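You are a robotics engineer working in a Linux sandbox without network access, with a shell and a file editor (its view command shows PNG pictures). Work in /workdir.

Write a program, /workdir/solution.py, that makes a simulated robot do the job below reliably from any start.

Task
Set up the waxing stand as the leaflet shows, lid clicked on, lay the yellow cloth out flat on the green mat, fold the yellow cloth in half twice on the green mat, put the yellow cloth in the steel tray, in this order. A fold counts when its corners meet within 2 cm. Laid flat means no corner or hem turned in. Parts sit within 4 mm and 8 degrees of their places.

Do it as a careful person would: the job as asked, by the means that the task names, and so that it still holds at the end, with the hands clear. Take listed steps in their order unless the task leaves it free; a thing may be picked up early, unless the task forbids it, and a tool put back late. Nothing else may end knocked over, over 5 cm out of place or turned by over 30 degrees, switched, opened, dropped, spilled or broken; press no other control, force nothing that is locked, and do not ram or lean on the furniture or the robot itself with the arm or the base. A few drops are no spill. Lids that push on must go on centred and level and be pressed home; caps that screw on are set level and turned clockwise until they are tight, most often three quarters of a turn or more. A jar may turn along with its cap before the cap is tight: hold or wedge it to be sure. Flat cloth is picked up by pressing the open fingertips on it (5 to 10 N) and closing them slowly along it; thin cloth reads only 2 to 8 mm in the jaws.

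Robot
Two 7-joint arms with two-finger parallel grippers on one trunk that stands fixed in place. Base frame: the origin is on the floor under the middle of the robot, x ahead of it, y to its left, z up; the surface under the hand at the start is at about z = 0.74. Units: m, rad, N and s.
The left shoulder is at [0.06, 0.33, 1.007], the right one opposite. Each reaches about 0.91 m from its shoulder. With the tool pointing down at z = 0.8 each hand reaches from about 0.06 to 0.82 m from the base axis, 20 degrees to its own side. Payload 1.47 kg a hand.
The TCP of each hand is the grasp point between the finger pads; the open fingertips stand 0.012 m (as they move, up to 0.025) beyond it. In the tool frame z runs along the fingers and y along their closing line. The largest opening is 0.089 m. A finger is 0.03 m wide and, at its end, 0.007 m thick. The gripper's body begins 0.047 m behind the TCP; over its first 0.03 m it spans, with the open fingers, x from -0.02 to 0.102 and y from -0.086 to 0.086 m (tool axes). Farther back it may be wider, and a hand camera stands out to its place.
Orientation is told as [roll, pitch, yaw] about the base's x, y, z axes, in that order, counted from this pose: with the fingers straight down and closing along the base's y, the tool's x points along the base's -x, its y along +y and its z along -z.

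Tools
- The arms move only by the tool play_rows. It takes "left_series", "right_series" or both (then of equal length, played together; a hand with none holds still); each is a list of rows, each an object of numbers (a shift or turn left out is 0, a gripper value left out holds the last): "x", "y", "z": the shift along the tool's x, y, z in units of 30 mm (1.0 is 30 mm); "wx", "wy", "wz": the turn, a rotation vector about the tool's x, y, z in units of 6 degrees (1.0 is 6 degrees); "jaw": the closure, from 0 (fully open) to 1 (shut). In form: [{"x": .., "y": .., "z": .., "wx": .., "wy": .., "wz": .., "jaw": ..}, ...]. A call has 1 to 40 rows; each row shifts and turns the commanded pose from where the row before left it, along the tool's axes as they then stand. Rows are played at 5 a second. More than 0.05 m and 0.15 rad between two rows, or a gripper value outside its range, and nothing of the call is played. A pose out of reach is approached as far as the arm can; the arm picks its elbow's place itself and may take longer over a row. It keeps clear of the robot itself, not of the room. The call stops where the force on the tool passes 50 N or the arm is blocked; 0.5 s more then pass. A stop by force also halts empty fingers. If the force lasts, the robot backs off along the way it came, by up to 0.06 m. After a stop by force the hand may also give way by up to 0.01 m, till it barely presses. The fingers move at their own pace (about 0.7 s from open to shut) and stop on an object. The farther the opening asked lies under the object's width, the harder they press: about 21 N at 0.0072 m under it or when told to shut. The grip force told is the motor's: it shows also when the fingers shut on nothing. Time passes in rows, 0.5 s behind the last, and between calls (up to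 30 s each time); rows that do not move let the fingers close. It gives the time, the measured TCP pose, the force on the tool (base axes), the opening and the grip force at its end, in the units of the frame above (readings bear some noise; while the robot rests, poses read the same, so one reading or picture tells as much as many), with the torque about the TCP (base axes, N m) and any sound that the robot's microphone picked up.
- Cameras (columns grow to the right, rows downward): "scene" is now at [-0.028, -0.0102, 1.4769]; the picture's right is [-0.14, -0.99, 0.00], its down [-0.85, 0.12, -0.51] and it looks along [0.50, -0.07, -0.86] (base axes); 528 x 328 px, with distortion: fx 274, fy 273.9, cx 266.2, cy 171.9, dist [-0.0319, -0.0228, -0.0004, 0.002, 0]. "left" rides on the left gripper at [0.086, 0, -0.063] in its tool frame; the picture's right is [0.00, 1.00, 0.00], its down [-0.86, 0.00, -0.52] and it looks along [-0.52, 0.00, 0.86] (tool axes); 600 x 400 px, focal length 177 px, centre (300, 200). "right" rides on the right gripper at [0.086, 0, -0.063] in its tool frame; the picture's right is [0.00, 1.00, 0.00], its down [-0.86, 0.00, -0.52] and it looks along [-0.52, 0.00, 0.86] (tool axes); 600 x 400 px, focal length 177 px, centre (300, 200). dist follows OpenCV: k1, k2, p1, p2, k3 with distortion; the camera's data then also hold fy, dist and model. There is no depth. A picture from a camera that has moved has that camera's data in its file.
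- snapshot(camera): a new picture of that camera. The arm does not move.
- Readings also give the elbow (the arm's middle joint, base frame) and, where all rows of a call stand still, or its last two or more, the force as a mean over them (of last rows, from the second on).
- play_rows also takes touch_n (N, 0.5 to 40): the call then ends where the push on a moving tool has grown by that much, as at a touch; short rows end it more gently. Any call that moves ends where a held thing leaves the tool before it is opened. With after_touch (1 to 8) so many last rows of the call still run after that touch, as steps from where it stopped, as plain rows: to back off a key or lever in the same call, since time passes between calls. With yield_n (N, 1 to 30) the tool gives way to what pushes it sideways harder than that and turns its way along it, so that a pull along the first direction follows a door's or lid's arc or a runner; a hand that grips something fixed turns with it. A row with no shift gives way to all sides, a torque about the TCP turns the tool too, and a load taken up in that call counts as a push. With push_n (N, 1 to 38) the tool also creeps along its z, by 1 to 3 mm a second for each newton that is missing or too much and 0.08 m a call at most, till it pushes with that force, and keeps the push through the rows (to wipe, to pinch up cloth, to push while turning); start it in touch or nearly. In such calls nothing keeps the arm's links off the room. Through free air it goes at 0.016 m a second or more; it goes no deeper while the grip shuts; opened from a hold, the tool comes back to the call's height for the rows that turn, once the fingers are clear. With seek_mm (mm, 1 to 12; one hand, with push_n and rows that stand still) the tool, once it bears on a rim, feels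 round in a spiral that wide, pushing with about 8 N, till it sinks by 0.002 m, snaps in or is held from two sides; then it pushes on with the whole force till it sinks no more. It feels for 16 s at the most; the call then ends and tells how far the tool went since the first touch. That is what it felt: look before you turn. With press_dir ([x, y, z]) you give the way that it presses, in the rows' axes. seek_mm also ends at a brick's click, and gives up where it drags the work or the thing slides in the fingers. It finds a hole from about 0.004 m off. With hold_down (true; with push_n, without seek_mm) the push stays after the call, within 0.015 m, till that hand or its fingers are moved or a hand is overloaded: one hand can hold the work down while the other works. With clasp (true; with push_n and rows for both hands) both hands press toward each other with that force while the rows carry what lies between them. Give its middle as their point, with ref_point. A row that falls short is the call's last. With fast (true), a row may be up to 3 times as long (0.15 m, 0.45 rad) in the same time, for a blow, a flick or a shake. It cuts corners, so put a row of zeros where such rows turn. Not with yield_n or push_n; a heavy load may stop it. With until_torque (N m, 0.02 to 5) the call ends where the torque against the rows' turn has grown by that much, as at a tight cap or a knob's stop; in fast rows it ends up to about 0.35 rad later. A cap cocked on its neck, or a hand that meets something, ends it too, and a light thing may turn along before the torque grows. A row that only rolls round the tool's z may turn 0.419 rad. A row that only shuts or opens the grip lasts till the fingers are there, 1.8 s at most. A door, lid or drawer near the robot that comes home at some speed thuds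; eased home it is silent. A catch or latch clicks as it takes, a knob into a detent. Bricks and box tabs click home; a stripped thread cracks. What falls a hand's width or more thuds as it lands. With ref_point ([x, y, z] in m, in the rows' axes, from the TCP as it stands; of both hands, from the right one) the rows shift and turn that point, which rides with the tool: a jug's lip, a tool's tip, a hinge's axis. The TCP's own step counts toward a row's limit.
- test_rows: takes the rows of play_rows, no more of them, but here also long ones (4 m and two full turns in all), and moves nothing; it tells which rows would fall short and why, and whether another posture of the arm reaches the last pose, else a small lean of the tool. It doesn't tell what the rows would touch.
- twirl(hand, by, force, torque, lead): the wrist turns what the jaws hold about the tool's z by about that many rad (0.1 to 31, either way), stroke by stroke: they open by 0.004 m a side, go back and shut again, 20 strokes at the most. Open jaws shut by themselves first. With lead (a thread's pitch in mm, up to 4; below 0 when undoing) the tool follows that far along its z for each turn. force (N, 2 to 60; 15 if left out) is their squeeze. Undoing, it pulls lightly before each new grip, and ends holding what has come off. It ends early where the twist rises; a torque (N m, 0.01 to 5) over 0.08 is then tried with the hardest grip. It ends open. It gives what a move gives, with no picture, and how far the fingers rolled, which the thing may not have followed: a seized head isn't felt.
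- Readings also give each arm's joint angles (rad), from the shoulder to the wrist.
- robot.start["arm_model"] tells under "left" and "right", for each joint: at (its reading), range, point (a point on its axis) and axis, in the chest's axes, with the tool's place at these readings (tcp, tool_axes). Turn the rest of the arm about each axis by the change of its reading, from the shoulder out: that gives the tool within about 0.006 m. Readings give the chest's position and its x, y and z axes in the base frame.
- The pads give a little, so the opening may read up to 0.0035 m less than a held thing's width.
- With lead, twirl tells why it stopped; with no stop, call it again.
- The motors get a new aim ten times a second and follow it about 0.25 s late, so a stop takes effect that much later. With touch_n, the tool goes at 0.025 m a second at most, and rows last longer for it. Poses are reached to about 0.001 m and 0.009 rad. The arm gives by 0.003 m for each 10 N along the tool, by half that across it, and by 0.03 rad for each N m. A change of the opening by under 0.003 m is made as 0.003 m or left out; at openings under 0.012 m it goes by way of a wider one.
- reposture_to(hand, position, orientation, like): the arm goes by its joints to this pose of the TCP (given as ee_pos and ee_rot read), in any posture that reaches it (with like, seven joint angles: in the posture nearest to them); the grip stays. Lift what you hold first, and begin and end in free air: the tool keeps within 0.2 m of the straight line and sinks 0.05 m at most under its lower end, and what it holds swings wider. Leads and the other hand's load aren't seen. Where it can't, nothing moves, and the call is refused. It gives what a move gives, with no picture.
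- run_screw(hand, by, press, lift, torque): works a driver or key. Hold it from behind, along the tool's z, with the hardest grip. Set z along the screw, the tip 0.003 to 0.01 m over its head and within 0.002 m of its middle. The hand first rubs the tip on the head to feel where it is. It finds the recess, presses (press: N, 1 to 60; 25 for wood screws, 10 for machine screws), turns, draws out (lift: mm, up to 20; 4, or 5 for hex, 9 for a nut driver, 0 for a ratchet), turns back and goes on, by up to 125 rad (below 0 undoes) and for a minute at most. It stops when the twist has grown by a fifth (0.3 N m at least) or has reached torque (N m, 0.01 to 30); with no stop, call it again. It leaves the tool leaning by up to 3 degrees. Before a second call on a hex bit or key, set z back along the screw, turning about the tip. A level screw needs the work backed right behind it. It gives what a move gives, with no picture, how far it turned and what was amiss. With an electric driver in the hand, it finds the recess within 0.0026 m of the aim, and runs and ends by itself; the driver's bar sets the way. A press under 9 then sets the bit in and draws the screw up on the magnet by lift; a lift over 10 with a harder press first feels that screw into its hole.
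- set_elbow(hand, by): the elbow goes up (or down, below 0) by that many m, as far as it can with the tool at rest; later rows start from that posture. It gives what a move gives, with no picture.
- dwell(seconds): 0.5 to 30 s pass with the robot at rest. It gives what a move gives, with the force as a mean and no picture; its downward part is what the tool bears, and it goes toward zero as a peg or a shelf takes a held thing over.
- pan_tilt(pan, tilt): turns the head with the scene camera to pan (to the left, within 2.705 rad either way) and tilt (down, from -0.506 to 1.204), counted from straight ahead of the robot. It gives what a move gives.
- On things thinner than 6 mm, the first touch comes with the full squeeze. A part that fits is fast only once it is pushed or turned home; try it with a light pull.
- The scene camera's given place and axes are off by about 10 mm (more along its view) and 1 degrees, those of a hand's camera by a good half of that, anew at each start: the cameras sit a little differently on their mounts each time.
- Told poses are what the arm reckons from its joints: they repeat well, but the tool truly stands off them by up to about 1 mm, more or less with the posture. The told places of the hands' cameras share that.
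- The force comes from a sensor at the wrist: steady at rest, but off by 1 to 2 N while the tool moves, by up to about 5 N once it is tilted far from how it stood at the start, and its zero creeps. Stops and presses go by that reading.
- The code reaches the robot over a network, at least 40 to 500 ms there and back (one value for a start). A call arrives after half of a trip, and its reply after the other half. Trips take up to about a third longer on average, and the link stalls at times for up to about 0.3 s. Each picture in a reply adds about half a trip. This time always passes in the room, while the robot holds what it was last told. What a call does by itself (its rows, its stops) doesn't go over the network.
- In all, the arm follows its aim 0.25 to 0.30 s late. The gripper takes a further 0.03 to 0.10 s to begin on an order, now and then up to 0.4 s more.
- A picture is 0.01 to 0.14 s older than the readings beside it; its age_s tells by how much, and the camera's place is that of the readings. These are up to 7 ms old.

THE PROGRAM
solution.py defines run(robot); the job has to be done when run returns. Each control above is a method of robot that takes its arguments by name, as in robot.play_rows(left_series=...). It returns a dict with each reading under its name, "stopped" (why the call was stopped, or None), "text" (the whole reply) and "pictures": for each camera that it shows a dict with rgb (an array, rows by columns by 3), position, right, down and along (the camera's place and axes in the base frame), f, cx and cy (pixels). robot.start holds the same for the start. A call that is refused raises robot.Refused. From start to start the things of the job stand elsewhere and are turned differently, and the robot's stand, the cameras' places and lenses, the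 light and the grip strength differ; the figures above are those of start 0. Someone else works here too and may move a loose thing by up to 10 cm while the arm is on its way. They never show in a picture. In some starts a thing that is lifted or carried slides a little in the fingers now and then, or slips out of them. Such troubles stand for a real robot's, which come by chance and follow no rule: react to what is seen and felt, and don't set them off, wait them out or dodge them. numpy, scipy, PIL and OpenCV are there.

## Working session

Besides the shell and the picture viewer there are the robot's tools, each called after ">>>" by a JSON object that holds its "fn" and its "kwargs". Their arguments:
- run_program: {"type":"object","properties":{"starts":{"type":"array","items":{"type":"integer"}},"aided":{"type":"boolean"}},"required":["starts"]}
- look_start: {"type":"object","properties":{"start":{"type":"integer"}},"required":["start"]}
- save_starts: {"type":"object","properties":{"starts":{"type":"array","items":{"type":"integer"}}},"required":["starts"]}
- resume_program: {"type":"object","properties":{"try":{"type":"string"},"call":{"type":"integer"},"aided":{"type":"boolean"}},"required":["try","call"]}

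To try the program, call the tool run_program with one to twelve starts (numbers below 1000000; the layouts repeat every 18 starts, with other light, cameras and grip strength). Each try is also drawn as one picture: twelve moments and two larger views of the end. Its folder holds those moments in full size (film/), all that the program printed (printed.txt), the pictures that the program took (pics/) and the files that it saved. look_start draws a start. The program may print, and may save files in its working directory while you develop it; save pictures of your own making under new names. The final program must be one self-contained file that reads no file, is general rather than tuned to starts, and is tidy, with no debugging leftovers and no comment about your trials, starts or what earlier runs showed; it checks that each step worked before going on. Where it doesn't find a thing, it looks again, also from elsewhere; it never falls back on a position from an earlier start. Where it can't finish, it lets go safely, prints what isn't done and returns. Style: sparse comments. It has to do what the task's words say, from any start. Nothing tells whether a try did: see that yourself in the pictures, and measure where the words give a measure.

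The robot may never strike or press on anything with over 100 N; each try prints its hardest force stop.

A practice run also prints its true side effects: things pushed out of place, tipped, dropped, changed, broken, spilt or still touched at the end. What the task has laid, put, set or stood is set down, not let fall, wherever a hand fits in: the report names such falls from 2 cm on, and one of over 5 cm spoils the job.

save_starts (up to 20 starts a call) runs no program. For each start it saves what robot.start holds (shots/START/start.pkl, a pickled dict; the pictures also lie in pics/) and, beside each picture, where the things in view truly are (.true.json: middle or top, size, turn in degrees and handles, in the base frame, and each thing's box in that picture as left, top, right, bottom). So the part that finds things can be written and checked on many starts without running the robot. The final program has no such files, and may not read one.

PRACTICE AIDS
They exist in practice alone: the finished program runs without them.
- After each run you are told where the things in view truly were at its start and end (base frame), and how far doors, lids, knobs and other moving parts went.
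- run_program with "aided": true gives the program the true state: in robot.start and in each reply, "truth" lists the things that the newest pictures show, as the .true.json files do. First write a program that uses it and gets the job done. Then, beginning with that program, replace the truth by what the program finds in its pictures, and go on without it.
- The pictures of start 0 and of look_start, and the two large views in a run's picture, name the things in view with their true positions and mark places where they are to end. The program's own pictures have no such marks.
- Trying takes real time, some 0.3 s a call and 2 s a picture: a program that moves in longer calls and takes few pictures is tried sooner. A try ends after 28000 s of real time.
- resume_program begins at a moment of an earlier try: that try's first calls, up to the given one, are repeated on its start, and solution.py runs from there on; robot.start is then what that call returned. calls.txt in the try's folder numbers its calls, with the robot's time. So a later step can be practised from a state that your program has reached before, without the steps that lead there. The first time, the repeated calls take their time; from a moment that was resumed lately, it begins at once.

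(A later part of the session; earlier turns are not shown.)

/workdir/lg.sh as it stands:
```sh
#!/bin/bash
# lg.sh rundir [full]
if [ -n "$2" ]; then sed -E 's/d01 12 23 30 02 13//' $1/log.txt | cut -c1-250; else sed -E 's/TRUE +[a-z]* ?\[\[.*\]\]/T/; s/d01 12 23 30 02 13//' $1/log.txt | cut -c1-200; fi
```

View /workdir/v/a.png

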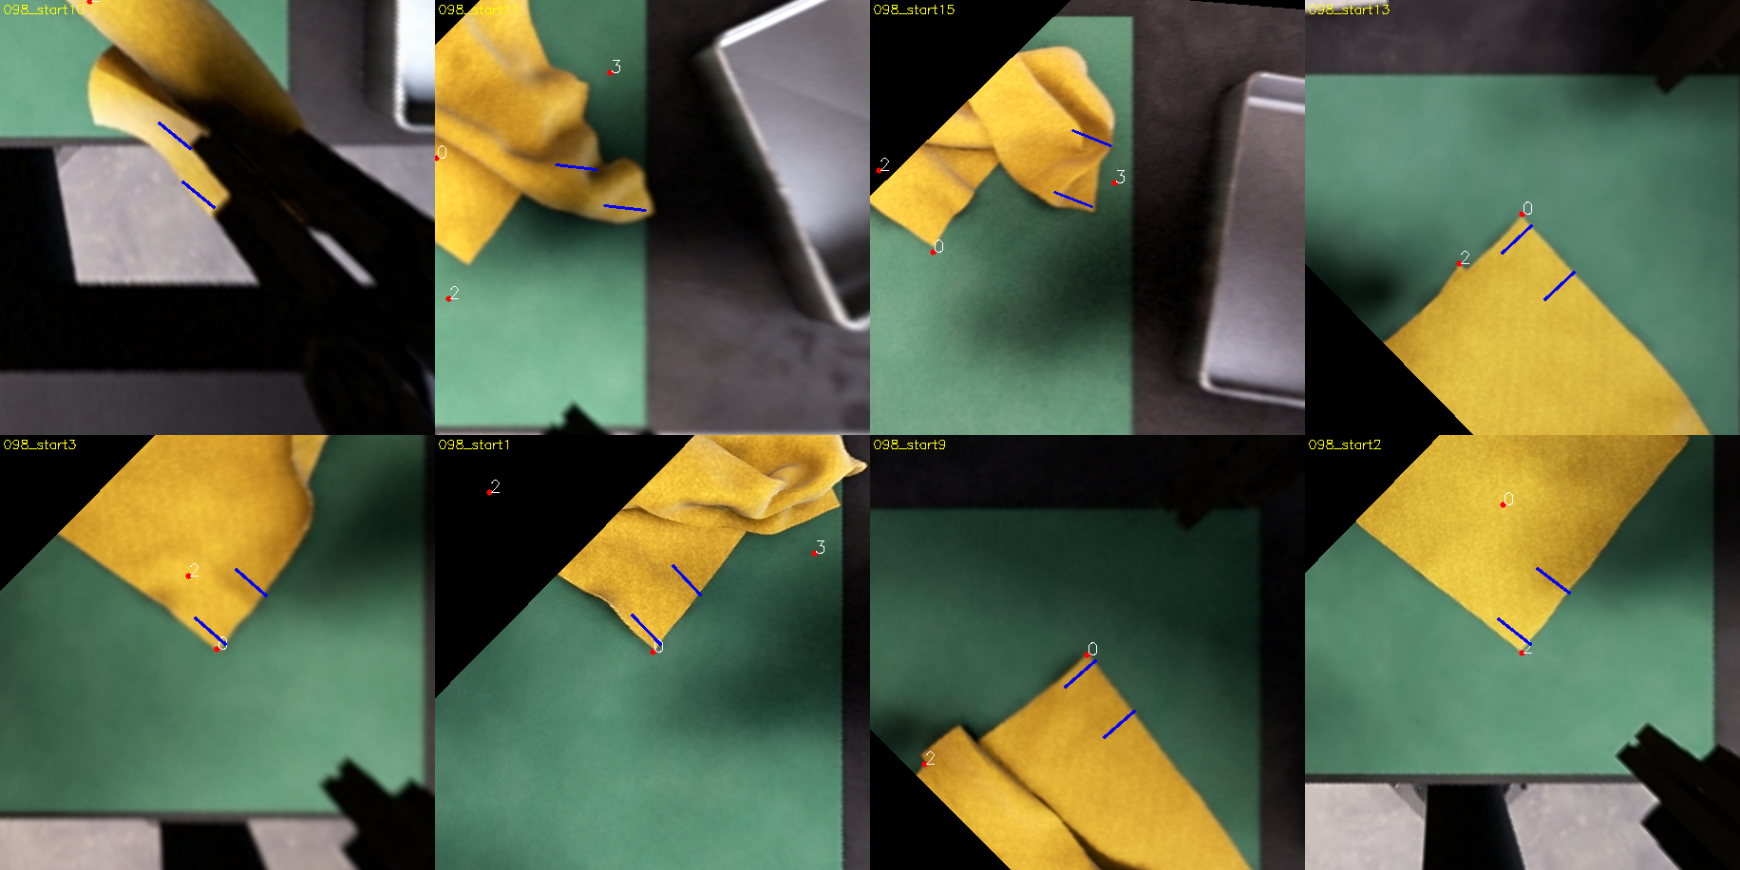

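```bash
cd /workdir; for s in 13 1 10 11; do echo == $s; ./lg.sh runs/098_start$s 1 | grep -v imbal | awk '/hanging/{f=1} f{print} /STAGE (slipped|missed)|hanging 0.29/{if(f)exit}' | cut -c1-220 | head -14; done
```

```text
== 13
  92.9 #37 hanging 0.326 room 0.112 -0.0 [(0.1), (0.2), (0.6), (1.1), (1.4)]
  92.9 #37    TRUE  [[0.605, -0.274, 0.837], [0.588, -0.024, 1.009], [0.569, -0.202, 0.832], [0.561, -0.372, 0.984]] open 0.16 top 1.031  [304, 252, 228, 182, 81, 350]
  95.8 #38    elbow left 0.09 play_rows
  96.9 #39    TRUE rolled [[0.428, -0.207, 0.855], [0.416, 0.032, 1.013], [0.403, -0.18, 0.89], [0.444, -0.35, 1.02]] open 0.19 top 1.041  [287, 245, 218, 219, 51, 383]
 104.6 #43 laid
 104.6 #43    TRUE  [[0.475, -0.238, 0.744], [0.292, -0.028, 0.799], [0.439, -0.192, 0.744], [0.257, -0.358, 0.77]] open 0.42 top 0.812  [284, 227, 248, 250, 58, 333]
 112.2 #48 tip [ 0.4728 -0.2384] [-0.7353 -0.6777] [-0.6859  0.7277] True [148, 60]
 133.1 #56 pinched [(([ 0.4421, -0.2494,  0.7687]), ([ 0.01, -0.01]), 0.0055)]
 134.4 #57 lifted [0.002]
 134.4 #57    TRUE  [[0.459, -0.253, 0.744], [0.292, -0.029, 0.802], [0.438, -0.192, 0.744], [0.251, -0.356, 0.743]] open 0.45 top 0.81  [285, 226, 249, 232, 65, 335]
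 134.4 #57 STAGE slipped open_up the hands are in the way of each other
== 1
 107.1 #42 hanging 0.321 room 0.068 0.1 [(0.2), (0.5), (0.6), (0.5), (0.8), (1.4)]
 107.1 #42    TRUE  [[0.415, -0.005, 0.857], [0.383, 0.217, 1.011], [0.427, 0.112, 0.972], [0.349, -0.13, 0.988]] open 0.26 top 1.045  [272, 120, 255, 193, 164, 349]
 110.3 #43    elbow right -0.09 play_rows
 113.6 #45    TRUE rolled [[0.508, -0.008, 0.874], [0.483, 0.214, 1.013], [0.525, 0.11, 0.986], [0.459, -0.132, 0.976]] open 0.26 top 1.047  [263, 115, 251, 168, 164, 349]
 122.0 #49 laid
 122.0 #49    TRUE  [[0.574, -0.009, 0.748], [0.682, 0.214, 0.791], [0.692, 0.111, 0.745], [0.647, -0.128, 0.768]] open 0.28 top 0.821  [251, 113, 244, 141, 168, 345]
 129.7 #53 tip [ 0.5738 -0.0088] [ 0.7774 -0.6291] [0.7201 0.6939] True [120, 64]
 145.9 #57 pinched [(([ 0.6105, -0.0182,  0.7692]), ([-0., -0.]), 0.0057)]
 147.7 #58 lifted [0.0021]
 147.7 #58    TRUE  [[0.58, -0.015, 0.745], [0.683, 0.213, 0.79], [0.692, 0.112, 0.744], [0.679, -0.146, 0.746]] open 0.28 top 0.812  [254, 111, 258, 164, 169, 362]
 147.7 #58 STAGE slipped open_up the hands are in the way of each other
== 10
 135.5 #58 hanging 0.331 room 0.07 0.2 [(0.1), (0.1), (0.3), (0.4), (0.7), (1.2), (2.0)]
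 135.5 #58    TRUE  [[0.38, -0.053, 0.861], [0.34, 0.164, 1.003], [0.325, -0.027, 0.812], [0.31, -0.159, 0.989]] open 0.22 top 1.031  [262, 271, 221, 180, 78, 325]
 141.2 #61 laid
 141.2 #61    TRUE  [[0.534, -0.049, 0.744], [0.641, 0.162, 0.787], [0.441, -0.051, 0.744], [0.61, -0.157, 0.771]] open 0.47 top 0.814  [240, 295, 201, 135, 93, 321]
 147.7 #65 tip [ 0.2817 -0.1453] [0.9265 0.3763] [0.6351 0.7724] False [8, 28]
 167.0 #74 pinched [(([ 0.3207, -0.1229,  0.7641]), ([0.04, 0.02]), 0.0)]
 168.3 #75 lifted [0.0]
 168.3 #75    TRUE  [[0.569, -0.066, 0.744], [0.641, 0.162, 0.787], [0.468, -0.07, 0.744], [0.395, -0.116, 0.744]] open 0.29 top 0.81  [243, 293, 86, 181, 101, 374]
 184.4 #83 pinched [(([ 0.3234, -0.1217,  0.7643]), ([0.09, 0.03]), 0.0)]
 185.8 #84 lifted [0.0]
 185.8 #84    TRUE  [[0.569, -0.066, 0.744], [0.641, 0.162, 0.787], [0.468, -0.07, 0.744], [0.395, -0.116, 0.744]] open 0.29 top 0.81  [243, 293, 86, 181, 101, 374]
 201.9 #92 pinched [(([ 0.3281, -0.1199,  0.7665]), ([0.14, 0.05]), 0.0)]
 203.2 #93 lifted [0.0]
 203.2 #93    TRUE  [[0.569, -0.066, 0.744], [0.641, 0.162, 0.787], [0.468, -0.07, 0.744], [0.395, -0.116, 0.744]] open 0.29 top 0.81  [243, 293, 86, 181, 101, 374]
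== 11
 155.2 #58 hanging 0.326 room 0.074 0.2 [(0.4), (0.3), (0.5), (0.7), (1.0), (1.6)]
 155.2 #58    TRUE  [[0.445, -0.098, 0.874], [0.367, 0.115, 1.006], [0.367, -0.079, 0.821], [0.354, -0.22, 0.988]] open 0.28 top 1.031  [262, 268, 219, 190, 96, 336]
 159.8 #60    TRUE rolled [[0.513, -0.099, 0.884], [0.474, 0.112, 1.0], [0.472, -0.097, 0.806], [0.471, -0.222, 0.979]] open 0.2 top 1.04  [244, 285, 213, 161, 88, 335]
 168.9 #64 laid
 168.9 #64    TRUE  [[0.589, -0.095, 0.744], [0.667, 0.111, 0.788], [0.486, -0.104, 0.744], [0.652, -0.223, 0.774]] open 0.48 top 0.813  [225, 284, 206, 146, 103, 335]
 175.7 #68 tip [ 0.5455 -0.254 ] [0.6413 0.7673] [0.1206 0.9927] False [8, 12]
 192.9 #72 pinched [(([ 0.5711, -0.213 ,  0.7695]), ([0.  , 0.01]), 0.006)]
 194.6 #73 lifted [0.0023]
 194.6 #73    TRUE  [[0.638, -0.109, 0.744], [0.667, 0.112, 0.788], [0.51, -0.118, 0.744], [0.562, -0.224, 0.744]] open 0.43 top 0.81  [227, 282, 118, 138, 128, 355]
 201.8 #75 hanging 0.292 room 0.072 0.3 []
```

```bash
cd /workdir; ls; wc -l dev/*.py; cat mk.sh; cat dev/cloth.py
```

```text
__pycache__
at.py
brief.sh
crop.py
dev
flap.py
kite.py
last.sh
last3.py
lg.sh
m1.py
m2.py
m3.py
mk.sh
mont.py
pics
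pinchstat.py
pk.py
pp.py
pr.sh
ps2.py
runs
shots
solution.py
sr.py
st.sh
start0
sv.py
sv.sh
tv.py
undef.py
v
    77 dev/base0.py
    21 dev/cal29.py
     6 dev/cam.py
   731 dev/cloth.py
   452 dev/cloth_v1.py
   521 dev/cloth_v2.py
   548 dev/cloth_v3.py
   553 dev/cloth_v4.py
   637 dev/cloth_v5.py
   656 dev/cloth_v6.py
   686 dev/cloth_v7.py
   121 dev/dbg.py
    13 dev/lay.py
   103 dev/log.py
   224 dev/motion.py
    16 dev/off.py
    11 dev/run_cloth.py
    10 dev/run_flat.py
    23 dev/run_spread.py
     7 dev/run_stand.py
    20 dev/run_tail.py
     6 dev/run_var.py
     8 dev/run_x.py
   180 dev/site.py
   314 dev/stand.py
    17 dev/sum.py
    38 dev/t_cal.py
    21 dev/t_over.py
    22 dev/t_parts.py
    17 dev/t_tray.py
   232 dev/vision.py
  6291 total
#!/bin/bash
cd /workdir; cat dev/motion.py dev/vision.py dev/site.py dev/stand.py $(ls dev/cloth.py 2>/dev/null) dev/log.py > solution.py; cat >> solution.py
python3 -m py_compile solution.py


CLOTH = 0.314
LYING = MAT_TOP + 0.002
SHUT = fingertip(0)
FLAP = 0.032
TWISTS = (-1.75, 0.8, -2.3, 1.4, -1.5)
CORNERS = np.array([[1, -1], [1, 1], [-1, 1], [-1, -1]])


class Slipped(Trouble):
    pass


def across(v):
    return np.array([-v[1], v[0]])


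def swung(pose, lean):
    """The pose leaned further about the shut fingertips."""
    leaned = Pose(pose.p, pose.yaw, pose.lean + lean)
    return leaned.shifted(SHUT * (pose.R[:, 2] - leaned.R[:, 2]))


def hands_apart(poses, width=0.003):
    return clearance(poses['left'], width, hand_points(poses['right'], width))


class Silhouette:
    """The largest yellow patch around a point, as seen from above."""

    def __init__(self, views, centre, half, z=LYING, cell=0.001, least=0.35):
        plan = self.plan = Plan(centre - half, centre + half, cell)
        total = weights = 0
        for view in views:
            laid = plan.of(view, view.tone('yellow'), z)
            weight = np.isfinite(laid) / np.linalg.norm(level(plan.xy, z) - view.position, axis=-1) ** 8
            total, weights = total + weight * np.nan_to_num(laid), weights + weight
        image = cv2.GaussianBlur((total / np.maximum(weights, 1e-9)).astype(np.float32), (0, 0), 1)
        labels, count = ndimage.label(ndimage.binary_opening(image > least, iterations=2))
        self.mask = ndimage.binary_fill_holes(labels == 1 + np.argmax(np.bincount(labels.ravel(), minlength=2)[1:]))
        self.share = self.mask.sum() * (cell / CLOTH) ** 2
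        if self:
            self.mask |= ndimage.binary_dilation(self.mask, iterations=4, mask=image > least)
            edge = max(cv2.findContours(self.mask.astype(np.uint8), cv2.RETR_EXTERNAL, cv2.CHAIN_APPROX_NONE)[0], key=len)
            self.points, self.edge = plan.xy[self.mask], plan.xy[edge[:, 0, 1], edge[:, 0, 0]]
            self.centre = self.points.mean(0)
            self.whole = not (ndimage.binary_dilation(self.mask, iterations=2) & (weights == 0)).any()

    def __bool__(self):
        return bool(self.share > 0.03)

    def thickest(self):
        depth = ndimage.distance_transform_edt(self.mask)
        return self.plan.xy[np.unravel_index(depth.argmax(), depth.shape)]

    def tip(self, way, within=0.05):
        """The point that lies farthest that way, and the direction from it into the cloth."""
        reach = self.edge @ unit(way)
        tip = self.edge[reach > reach.max() - 0.0015]
        tip = tip[np.linalg.norm(tip - tip[len(tip) // 2], axis=1) < 0.02].mean(0)
        return tip, unit(self.points[np.linalg.norm(self.points - tip, axis=1) < within].mean(0) - tip)

    def crossing(self, point, way, within=0.02):
        """Where the outline is met from the point, going that way."""
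        beside = self.edge[np.abs((self.edge - point) @ across(way)) < within]
        reach = (beside - point) @ way
        return point + way * np.median(reach[reach > reach.max() - 0.03])

    def line(self, a, b, begin, end):
        """A straight fit to the outline beside that part of the way from a to b, as a point and a direction."""
        way = unit(b - a)
        along, off = (self.edge - a) @ way, (self.edge - a) @ across(way)
        use = (along > begin) & (along < end) & (np.abs(off) < 0.035)
        if use.sum() < 10:
            return a, way
        slope, offset = np.polyfit(along[use], off[use], 1)
        return a + offset * across(way), unit(way + slope * across(way))

    def corner(self, way, end=0.055):
        """Where the hems beside the tip would meet, and their directions from there, the clockwise one first."""
        tip, inward = self.tip(way)
        (p, u), (q, v) = (self.line(tip, tip + turned(inward, turn), 0.012, end) for turn in (-np.pi / 4, np.pi / 4))
        meet = p + u * ((q - p) @ across(v)) / min(u @ across(v), -0.3)
        return meet if np.linalg.norm(meet - tip) < 0.02 else tip, np.array([u, v])

    def covers(self, points):
        index = np.rint((points - self.plan.xy[0, 0]) / self.plan.cell).astype(int)
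        return self.mask[tuple(np.clip(index, 0, np.array(self.mask.shape) - 1).T)]

    def straight(self, corner, along, inward):
        """How far from the corner the outline keeps to that direction."""
        reach = np.arange(0.008, 0.15, 0.004)
        hem = corner + reach[:, None] * along
        return reach[np.argmin(np.r_[self.covers(hem + 0.004 * inward) & ~self.covers(hem - 0.004 * inward), False][:len(reach)] & (reach < reach[-1]))]

    def corners(self, yaw=0.0, begin=0.02, end=0.08):
        """The four tips, anticlockwise from the far right, and where the hems beside them would meet."""
        tips = np.array([self.tip(turned(way, yaw))[0] for way in CORNERS])
        meets = []
        for i, tip in enumerate(tips):
            (p, u), (q, v) = (self.line(tip, tips[(i + k) % 4], begin, end) for k in (1, -1))
            meet = p + u * ((q - p) @ across(v)) / np.copysign(max(abs(u @ across(v)), 0.3), u @ across(v))
            meets.append(meet if np.linalg.norm(meet - tip) < 0.04 else tip)
        return tips, np.array(meets)


class Pinch:
    """The pads land on two points; the second stays where it is, unless they are to meet half way."""

    def __init__(self, outer, inner, yaw=None, centred=False, lean=0.0, step=0.0):
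        self.way, self.width = unit(inner - outer), np.linalg.norm(inner - outer)
        self.middle, self.yaw, self.lean, self.step = (outer + inner) / 2, yaw, lean, step
        self.shift = 0 if centred else self.width / 2

    @staticmethod
    def around(point, way, width, yaw=None):
        return Pinch(point - width / 2 * way, point + width / 2 * way, yaw, centred=True)

    @staticmethod
    def inside(point, inward, begin, end, yaw=None, centred=False, lean=0.0, step=0.0):
        return Pinch(point + begin * inward, point + end * inward, yaw, centred, lean, step)


class Cloth:
    """Handles the cloth with both hands."""

    def __init__(self, site):
        self.site, self.body = site, site.body
        self.tray, self.whereabouts, self.pinched, self.rounds = None, None, {}, 7
        self.end = 1 if site.mat[0] < 0.46 else -1
        self.centre = site.mat[:2] + [np.interp(site.mat[0], (0.42, 0.58), (0.015, -0.015)), -0.008]

    def spot(self, ahead, aside, z):
        return at(self.centre + [ahead, aside], z)

    def aside(self, hand):
        side = SIDE[hand]
        y = side * max(0.42, side * self.centre[1] + 0.42)
        self.site.travel(hand, Pose([0.36, y, 1.05], side * 1.6), floor=0.92)

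    def look_at(self, hand, point, yaw):
        view = self.site.look_from(hand, at(point, MAT_TOP + 0.24), yaw, jaw=1, behind=0.05)
        return Silhouette([view], np.asarray(point[:2]), 0.2)

    def survey(self):
        """Both hands look at their halves of the mat."""
        mat = self.site.mat
        self.bring({h: Pose(at(mat[:2] + [0.05 - 0.1 * mat[0], side * 0.16], 0.945), side * np.pi / 2, (0, -side * 0.18))
                    for h, side in SIDE.items()}, jaw=1)
        seen = Silhouette([self.site.look(h) for h in HANDS], mat[:2], 0.25)
        if seen:
            self.whereabouts = seen.centre
            tips, meets = seen.corners()
            log('survey', round(seen.share, 3), seen.whole, 'blunt', (np.linalg.norm(tips - meets, axis=1) * 1000).round(), 'sides', (np.linalg.norm(tips - np.roll(tips, -1, 0), axis=1) * 1000).round()); cloth_truth(); show(seen, *tips, *meets)
        return seen

    def bring(self, poses, jaw=None, floor=0.81):
        """Takes empty hands to their poses; together if the way is clear."""
        site, body = self.site, self.body
        if len(poses) == 2:
            routes = {h: [drawn_in(h, p.raised(max(p.p[2], floor))) for p in (body.aim[h], goal)] + [goal] for h, goal in poses.items()}
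            tracks, cloud = body.steps(routes, 0.05), site.cloud()
            if all(hands_apart(dict(zip(tracks, pair)), 0.06) > 0.015 and
                   all(site.room(p, 0.06, cloud) > 0.008 and stretch(h, p) > 0.135 for h, p in zip(tracks, pair))
                   for pair in zip(*tracks.values())) and body.follow(routes, jaw=jaw, rest=2):
                return [site.tuck(h) for h in poses]
        for hand in sorted(poses, key=lambda h: -site.room(poses[h], OPENING, site.other_hand(h))):
            if not site.travel(hand, poses[hand], floor, jaw.get(hand) if isinstance(jaw, dict) else jaw):
                site.travel(hand, poses[hand], floor + 0.05)

    @staticmethod
    def touching(hand, point, yaw, width, z, least=0.0):
        """The pose that has the fingertips' lowest edge at the point, leaning across the jaws if the reach needs it."""
        way = heading(yaw) * np.sign(np.cos(yaw - azimuth(hand, point)))
        if stretch(hand, Pose(at(point, z + SHUT), yaw)) < 0.17:
            way = -way
        for lean in np.arange(least, 0.7, 0.02):
            pose = Pose(at(point, z), yaw, lean * way)
            low = fingertip(width) * pose.R[:, 2] - 0.015 * at(way * np.cos(lean) * min(0.7, 8 * lean), np.sin(lean))
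            pose = pose.shifted(-low)
            if 0.17 < stretch(hand, pose) and stretch(hand, pose.shifted(0.04 * UP)) < ARM_SPAN:
                break
        return pose

    def pinch_pose(self, hand, pinch, z, cloud):
        options = []
        for turn in (-np.pi / 2, np.pi / 2):
            yaw = own_yaw(hand, pinch.middle, bearing(pinch.way) + turn)
            pose = self.touching(hand, pinch.middle, yaw, pinch.width, z, pinch.lean)
            pose = swung(pose, pinch.step / (pinch.width + 0.007) * pinch.way)
            wish = self.body.aim[hand].yaw if pinch.yaw is None else pinch.yaw
            cost = strain(hand, pose) + abs(yaw - wish) * (0.2 if pinch.yaw is None else 2)
            options.append((cost + 500 * max(0, 0.01 - self.site.room(pose, pinch.width, cloud)), turn, pose))
        return min(options)[2]

    def press(self, poses, jaws, push):
        """Sets the fingertips down on the cloth."""
        body = self.body
        self.bring({h: p.shifted(0.04 * UP) for h, p in poses.items()}, {h: jaws[h] for h in poses})
        body.follow({h: [p] for h, p in poses.items()}, step=0.02, rest=1)
        self.bear(jaws, push)

    def bear(self, jaws, push):
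        for _ in range(3):
            self.slide({h: self.body.aim[h] for h in jaws}, {h: [jaw] * 5 for h, jaw in jaws.items()}, push)
            if all(self.body.force(h)[2] > push / 2 for h in jaws):
                break

    def slide(self, goals, jaws, push):
        """Moves the hands along the table and their jaws through the given closures, pressing all the while."""
        body, series = self.body, {}
        for hand, goal in goals.items():
            rows = body.rows_through([body.aim[hand].toward(goal, t) for t in np.linspace(0, 1, len(jaws[hand]) + 1)])
            series[hand + '_series'] = [dict(row, jaw=float(j)) for row, j in zip(rows + [{}] * 2, np.pad(jaws[hand], (0, 2), 'edge'))]
        way = {'press_dir': [float(v) for v in -body.aim[hand].R[2]]} if len(goals) == 1 else {}
        body.call('play_rows', **series, push_n=push, **way)
        body.aim.update({h: body.pose(h) for h in goals})

    def drag(self, shifts, jaws, push):
        self.slide({h: self.body.aim[h].shifted(at(shift, 0)) for h, shift in shifts.items()}, jaws, push)

    def imbalance(self, hand):
        """Where the load lies between the pads, from -1 to 1 along the tool's y."""
        body, R = self.body, self.body.aim[hand].R
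        force, torque = body.force(hand) @ R, np.array(body.state[hand + '_torque']) @ R
        return float(np.clip((torque[0] + SHUT * force[1]) / min(force[2], -1) / (body.width(hand) / 2 + 0.0035), -1, 1))

    def level_pads(self, jaws, push):
        """Rocks the hands till both pads bear: one that only hovers doesn't take the cloth along."""
        aim = self.body.aim
        for gain in (0.022, 0.018, 0.018, 0.015, 0.015):
            off = {h: self.imbalance(h) for h in jaws}
            log('  imbalance', np.array(list(off.values())).round(2), [self.body.force(h)[2] for h in jaws])
            if max(map(abs, off.values())) < 0.25:
                break
            self.slide({h: swung(aim[h], gain * o * abs(o) ** 0.5 * aim[h].R[:2, 1]) for h, o in off.items()},
                       {h: [j] * 2 for h, j in jaws.items()}, push)

    def rise(self, hands, by=0.04, **options):
        self.body.follow({h: [drawn_in(h, self.body.aim[h].shifted(by * UP))] for h in hands}, step=0.02, **options)

    def pinch(self, pinches, push=9, top=LYING, **options):
        """Pinches up the cloth and lifts it a little; tells whether each of the hands has it."""
        poses, cloud = {}, self.site.cloud()
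        for hand, pinch in pinches.items():
            other = [self.site.other_hand(hand)] * (len(pinches) == 1) + [hand_points(p, pinch.width) for p in poses.values()]
            poses[hand] = self.pinch_pose(hand, pinch, top + 0.004, np.concatenate([cloud] + other))
        if len(poses) == 2 and hands_apart(poses, pinch.width) < 0.008:
            log('too close')
            return False
        self.press(poses, {h: jaw_for(p.width) for h, p in pinches.items()}, push)
        return self.gather(pinches, push, **options)

    def close(self, pinches, push):
        jaws = {h: jaw_for(p.width) for h, p in pinches.items()}
        if not any(p.step for p in pinches.values()):
            self.level_pads(jaws, push)
        self.drag({h: p.shift * p.way for h, p in pinches.items()}, {h: np.linspace(j, 1, 9)[1:] for h, j in jaws.items()}, push)
        self.pinched.update({h: self.body.aim[h] for h in pinches})
        log('pinched', [(self.body.aim[h].p, self.body.aim[h].lean.round(2), self.body.width(h)) for h in pinches])
        for _ in range(2):
            self.rise(pinches, 0.012, jaw=1, rest=2)
            if all(self.body.width(h) < 0.004 for h in pinches):
                break
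< truncated lines 334-529 >
...th down from two neighbouring corners and smooths out the pinches."""
        end, yaws = self.end, {h: side * np.pi / 2 for h, side in SIDE.items()}
        stop = end * (CLOTH / 2 - FLAP - 0.034)
        gap = self.lay(-0.2 * end, stop - 0.04 * end, CLOTH - FLAP, CLOTH - 0.022, yaws)
        upright = {h: Pose(self.spot(stop, side * gap / 2, 0.772), yaws[h]) for h, side in SIDE.items()}
        lean = next(a for a in np.arange(0.65, -0.01, -0.05) if a < 0.01 or all(stretch(h, swung(p, [a * end, 0])) < ARM_SPAN for h, p in upright.items()))
        for back, above in ((0, 0.034), (0.008, 0.005)):
            self.carry({h: [swung(p, [lean * end, 0]).shifted([-back * end, 0, above])] for h, p in upright.items()}, step=0.01)
        log('lean', round(lean, 2)); refresh('left'); cloth_truth('landed')
        self.carry({h: [p.shifted([-0.008 * end, 0, 0])] for h, p in upright.items()})
        jaws = self.unpinch(HANDS, np.array([end, 0]))
        self.drag({h: np.array([0.012 * end, side * 0.003]) for h, side in SIDE.items()}, {h: [jaws] * 4 for h in HANDS}, 8)
        self.rise(HANDS)

    def unpinch(self, hands, outward=np.zeros(2), push=8, width=0.068):
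        """Opens the pads along the cloth, so that they draw the ridge flat; only the outward one moves, if there is one."""
        self.bear({h: 1 for h in hands}, push); cloth_truth('down')
        for begin, opening in ((0, 0.02), (0.02, width)):
            jaws = np.linspace(jaw_for(max(begin, 0.012)), jaw_for(opening), 5 if opening < 0.03 else 9)
            self.drag({h: outward * (opening - begin) / 2 for h in hands}, {h: jaws for h in hands}, push)
            if not begin:
                self.level_pads({h: jaws[-1] for h in hands}, push)
        cloth_truth('opened')
        return jaws[-1]

    def iron(self, point, outward, by, push=8, width=0.044):
        """Draws out a ridge behind the hem at that point, between the pads of one hand."""
        pinch, cloud = Pinch.inside(point, -outward, 0.01, 0.01 + width), self.site.cloud()
        hand = min(HANDS, key=lambda h: abs(np.linalg.norm(point - SHOULDER[h][:2]) - 0.48))
        pose = self.pinch_pose(hand, pinch, LYING + 0.004, cloud)
        if clearance(pose.shifted(0.04 * UP), OPENING, self.site.other_hand(hand)) < 0.03:
            self.aside(HANDS[hand == 'left'])
        self.press({hand: pose}, {hand: jaw_for(width)}, push)
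        self.level_pads({hand: jaw_for(width)}, push)
        self.drag({hand: outward * by / 2}, {hand: np.linspace(jaw_for(width), jaw_for(width + by), 7)[1:]}, push)
        self.rise([hand])

    def smooth(self, seen):
        """Draws out the hem that was held wherever the cloth falls short of its length."""
        tried = np.zeros(5)
        for _ in range(5):
            a, b = seen.corners()[1][[0, 1] if self.end > 0 else [2, 3]]
            outward = -across(unit(b - a))
            points = [seen.crossing(p, outward, 0.01) for p in np.linspace(a + 0.05 * (b - a), b + 0.05 * (a - b), 5)]
            short = np.array([CLOTH - (p - seen.crossing(p, -outward, 0.01)) @ outward for p in points])
            due = short * [1, 0.7, 0.7, 0.7, 1] - 0.008 * tried
            worst = due.argmax()
            log('short', (short * 1000).round(), worst)
            if due[worst] < 0.008:
                break
            self.iron(points[worst], outward, np.clip(short[worst] + 0.01, 0.016, 0.036))
            tried[worst] += 1
            seen = self.survey(); stage('iron')
        return seen

    def surplus(self, hand, way, outward):
        """By how much the hem is longer from the pinch on that way than the other way."""
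        view, point, lengths = self.site.look(hand), self.fingertips(hand), []
        for sign in (1, -1):
            seen = Silhouette([view], point + sign * 0.115 * way - 0.02 * outward, 0.08)
            lengths.append(np.linalg.norm(seen.tip(outward + sign * way)[0] - point) if seen else np.nan)
        log('  lengths', hand, (np.array(lengths) * 1000).round()); cloth_truth()
        return lengths[0] - lengths[1]

    def parted_evenly(self, way):
        """Whether the pinches have the cloth by its middle; if not, they are undone."""
        outward = unit(self.fingertips('left') - self.fingertips('right'))
        if not any(abs(self.surplus(h, way, side * outward)) > 0.017 for h, side in SIDE.items()):
            return True
        self.body.follow({h: [self.pinched[h].shifted(0.003 * UP)] for h in HANDS}, step=0.01)
        self.unpinch(HANDS)
        self.rise(HANDS)
        return False

    def fold(self, way, end):
        """Lifts the cloth by the line between the hands and lays both halves down together, going that way."""
        body, poses = self.body, self.pinched
        middle = np.mean([self.fingertips(h) for h in HANDS], 0)

        def to(*points, **options):
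            self.carry({h: [self.leaning(h, p.shifted(at(xy - middle, z))) for xy, z in points] for h, p in poses.items()}, step=0.02, **options)

        top = CLOTH / 2 + 0.011
        to((middle, top))
        to((end - 0.19 * way, top), rest=3); refresh('right'); cloth_truth('hang')
        to((end - 0.16 * way, top - 0.035), (end, 0.005)); cloth_truth('down')
        body.grip(HANDS, [jaw_for(0.02)])
        body.follow({h: [self.leaning(h, body.aim[h].shifted(at(0.04 * way, z))) for z in (0, 0.05)] for h in HANDS}, step=0.012)

    @staticmethod
    def leaning(hand, pose):
        way = pose.R[:2, 0] * np.sign(pose.R[:2, 0] @ heading(azimuth(hand, pose.p)))
        for lean in np.arange(0, 0.6, 0.02):
            if stretch(hand, swung(pose, lean * way)) < ARM_SPAN:
                break
        return swung(pose, lean * way)

    def fold_once(self, seen, width=0.035):
        """Takes the side hems by their middles; what the cloth lacks in length is mostly in the hem that was held."""
        meets, middles = seen.corners()[1], {}
        for hand, (far, near) in (('left', meets[[1, 2]]), ('right', meets[[0, 3]])):
            middles[hand] = (far + near) / 2 + 0.3 * self.end * (CLOTH * unit(far - near) - (far - near))
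        left = unit(middles['left'] - middles['right'])
        ahead = -across(left)
        pinches = {h: Pinch.around(seen.crossing(middles[h], side * left) - side * 0.014 * left, ahead, width, side * np.pi / 2)
                   for h, side in SIDE.items()}
        if not (self.pinch(pinches) and self.parted_evenly(ahead)):
            return False
        self.fold(ahead, self.centre + [np.interp(self.centre[0], (0.42, 0.55), (0.12, 0.02)), 0])
        return True

    @staticmethod
    def on_edge(hand, point, inward, lean, width, z=LYING):
        """The pose that has the fingertips' outer edge over the point; with a lean, that edge is the lowest."""
        middle = at(point + 0.015 * np.cos(lean) * inward, z + 0.015 * abs(np.sin(lean)))
        pose = Pose(middle, own_yaw(hand, point, bearing(inward)), lean * inward)
        return pose.shifted(-fingertip(width) * pose.R[:, 2])

    def fold_again(self, seen, width=0.035, back=0.01):
        """Pads take only the layer they bear on: they push the upper hem back and then rock onto the lower one."""
        body, jaws = self.body, {h: jaw_for(width) for h in HANDS}
        meets = seen.corners(begin=0.015, end=0.07)[1]
        hem, fold = (meets[2] + meets[3]) / 2, (meets[0] + meets[1]) / 2
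        left = unit(meets[1] + meets[2] - meets[0] - meets[3])
        ahead = -across(left)
        hem, fold = seen.crossing(hem, -ahead), seen.crossing(fold, ahead)
        near, far = HANDS if fold[1] < 0 and fold[0] > 0.6 or fold[1] < -0.15 else HANDS[::-1]
        poses = {near: self.on_edge(near, hem - 0.003 * ahead, ahead, -0.05, width, LYING + 0.004)}
        for lean in np.arange(0.1, -0.5, -0.02):
            poses[far] = self.on_edge(far, fold + np.interp(lean, (-0.1, 0.1), (0.015, -0.004)) * ahead, -ahead, lean, width, LYING + 0.005)
            if stretch(far, poses[far].shifted(0.04 * UP)) < ARM_SPAN:
                break
        log('fold 2', hem, fold, near, lean, hands_apart(poses, width))
        self.press(poses, jaws, 6)
        self.level_pads(jaws, 6)
        refresh(near); cloth_truth('landed')
        for by, leans in ((back, (-0.05, -0.05)), (0, (-0.05, 0.15)), (0, (0.15, 0.4))):
            a, b = (self.on_edge(near, hem + k * by * ahead, ahead, lean, width) for k, lean in enumerate(leans))
            here = body.aim[near]
            self.slide({near: Pose(here.p + b.p - a.p, here.yaw, here.lean + b.lean - a.lean), far: body.aim[far]},
                       {h: [jaws[h]] * 5 for h in HANDS}, 6)
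            log('rock', body.aim[near].p - self.on_edge(near, hem + (back - 0.003) * ahead, ahead, leans[1], width).p, body.force(near)); refresh(near)
        pinches = {h: Pinch.around(p, left, width) for h, p in ((near, hem), (far, fold))}
        if not (self.gather(pinches, 7) and self.parted_evenly(left)):
            return False
        self.fold(-left, (hem + fold) / 2 - 0.08 * left)
        return True

    def find_tray(self):
        site, near = self.site, self.tray[:2]
        for height, within in ((1.06, 0.13), (1.14, 0.25)):
            view = site.look_from('right', at(near, height), jaw=1, behind=0.06)
            for self.tray in TRAY.search([view], near - within, near + within):
                log('tray', self.tray, TRAY.last, [(t['centre'], t['yaw']) for t in true('steel tray')])
                return
        raise Trouble('the steel tray is not to be seen')

    def stow(self, seen, inner=0.02):
        """Takes the folded cloth by the middle of its last fold and draws it over the rim into the tray."""
        body, hand = self.body, 'right'
        meets = seen.corners(begin=0.015, end=0.07)[1]
        fold, hem = (meets[0] + meets[3]) / 2, (meets[1] + meets[2]) / 2
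        inward = unit(hem - fold)
        fold = seen.crossing(fold, -inward)
        log('stow', fold, hem)
        pinch = Pinch.inside(fold, inward, -0.012, inner, -np.pi, step=0.004) if inner else Pinch.around(fold + 0.012 * inward, across(inward), 0.035, -1.5 * np.pi)
        if not self.pinch({hand: pinch}, push=7, top=LYING + 0.004):
            return False
        refresh(hand); cloth_truth('held')
        here = body.aim[hand]
        turn = wrap(self.tray[2] - bearing(inward), np.pi / 2)
        way = -turned(inward, turn)
        end = self.tray[:2] + (CLOTH / 4 - 0.018) * way
        path = ((-0.22, 0.05), (-0.14, 0.055), (-0.02, 0.045), (0, 0.012))
        self.carry({hand: [self.held(hand, at(end + s * way, MAT_TOP + SHUT + z), here.yaw + turn) for s, z in path]}, step=0.015)
        refresh(hand); cloth_truth('down')
        if inner:
            body.grip([hand], [jaw_for(0.02)])
            body.go(hand, *(body.aim[hand].shifted(at(s * way, z)) for s, z in ((0.015, 0), (0.025, 0.03), (0.025, 0.07))), step=0.012)
        else:
            self.unpinch([hand], push=5, width=0.045)
            self.rise([hand], 0.06)
        return True

    def stow2(self, seen, inset=0.027):
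        """Takes the folded cloth by its closed corner and draws it over the rim into the tray."""
        body, hand = self.body, 'right'
        meets = seen.corners(begin=0.015, end=0.07)[1]
        inward = unit(meets[2] - meets[0])
        log('stow', meets[0], inward)
        if not self.pinch({hand: Pinch.around(meets[0] + inset * inward, across(inward), 0.035, -1.25 * np.pi)}, push=7, top=LYING + 0.004):
            return False
        refresh(hand); cloth_truth('held')
        here = body.aim[hand]
        ahead = bearing(self.tray[:2] - seen.centre) + 0.2
        way = heading(ahead + wrap(self.tray[2] + np.pi / 4 - ahead, np.pi / 2))
        yaw = here.yaw + wrap(bearing(way) - bearing(-inward))
        end = self.tray[:2] + (CLOTH / 8 ** 0.5 - inset) * way
        path = ((-0.27, 0.05), (-0.17, 0.055), (-0.02, 0.045), (0, 0.008))
        self.carry({hand: [self.held(hand, at(end + s * way, MAT_TOP + SHUT + z), yaw) for s, z in path]}, step=0.015)
        refresh(hand); cloth_truth('down')
        self.unpinch([hand], push=5, width=0.045)
        self.rise([hand], 0.06)
        return True

    def put_down(self):
        """Lays whatever the hands still hold onto the mat."""
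        body = self.body
        hands = [h for h in HANDS if self.holding(h) and body.width(h) < 0.015]
        if all(body.aim[h].p[2] < 0.82 for h in hands):
            return self.let_go(*HANDS)
        for hand in HANDS:
            if hand not in hands:
                self.aside(hand)
        if hands:
            middle = np.mean([body.aim[h].p for h in hands], 0)
            body.follow({h: [self.held(h, body.aim[h].p - middle + self.spot(0.05, 0, z), body.aim[h].yaw) for z in (max(middle[2], 0.9), 0.8)]
                         for h in hands}, step=0.03)
            self.let_go(*hands)

    @staticmethod
    def outline(seen, **options):
        """The sides' lengths, from the far one anticlockwise, and how blunt each tip is."""
        tips, meets = seen.corners(**options)
        return np.linalg.norm(meets - np.roll(meets, -1, 0), axis=1), np.linalg.norm(tips - meets, axis=1)

    def is_flat(self, seen):
        sides, blunt = self.outline(seen)
        return seen.share > 0.955 and blunt.max() < 0.013 and sides.min() > 0.296

    def is_folded(self, seen, width):
        """Halves that miss each other make the outline larger, by half of what they miss by."""
        sides = self.outline(seen, begin=0.015, end=0.07)[0]
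        log('sides', (sides * 1000).round())
        return np.all(np.abs(sides - [width, CLOTH / 2] * 2) < 0.02)

    def attempt(self, step, *args):
        try:
            if step(*args):
                return True
            log('STAGE missed', step.__name__)
        except Slipped as e:
            log('STAGE slipped', step.__name__, e)
        self.put_down()
        return False

    def lay_out(self, seen):
        """Opens the cloth up till it lies flat."""
        while True:
            if seen and seen.share > 0.88:
                seen = self.smooth(seen)
                if self.is_flat(seen):
                    return seen
            if not self.rounds:
                raise Trouble('the cloth could not be laid flat')
            self.rounds -= 1
            self.attempt(self.open_up, seen is not None and seen.share < 0.7)
            seen = self.survey(); stage('open_up')

    def fold_twice(self, seen):
        """Gives the outline that is left, and whether it is that of the cloth folded twice."""
        for step, before, after in ((self.fold_once, 0.88, CLOTH), (self.fold_again, 0.44, CLOTH / 2)):
            for _ in range(3):
                done = self.attempt(step, seen)
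                seen = self.survey(); stage('fold1' if after == CLOTH else 'fold2')
                if done or seen.share < before:
                    break
            if not (seen and self.is_folded(seen, after)):
                return seen, False
        return seen, True
ROLL = [0.8]
```

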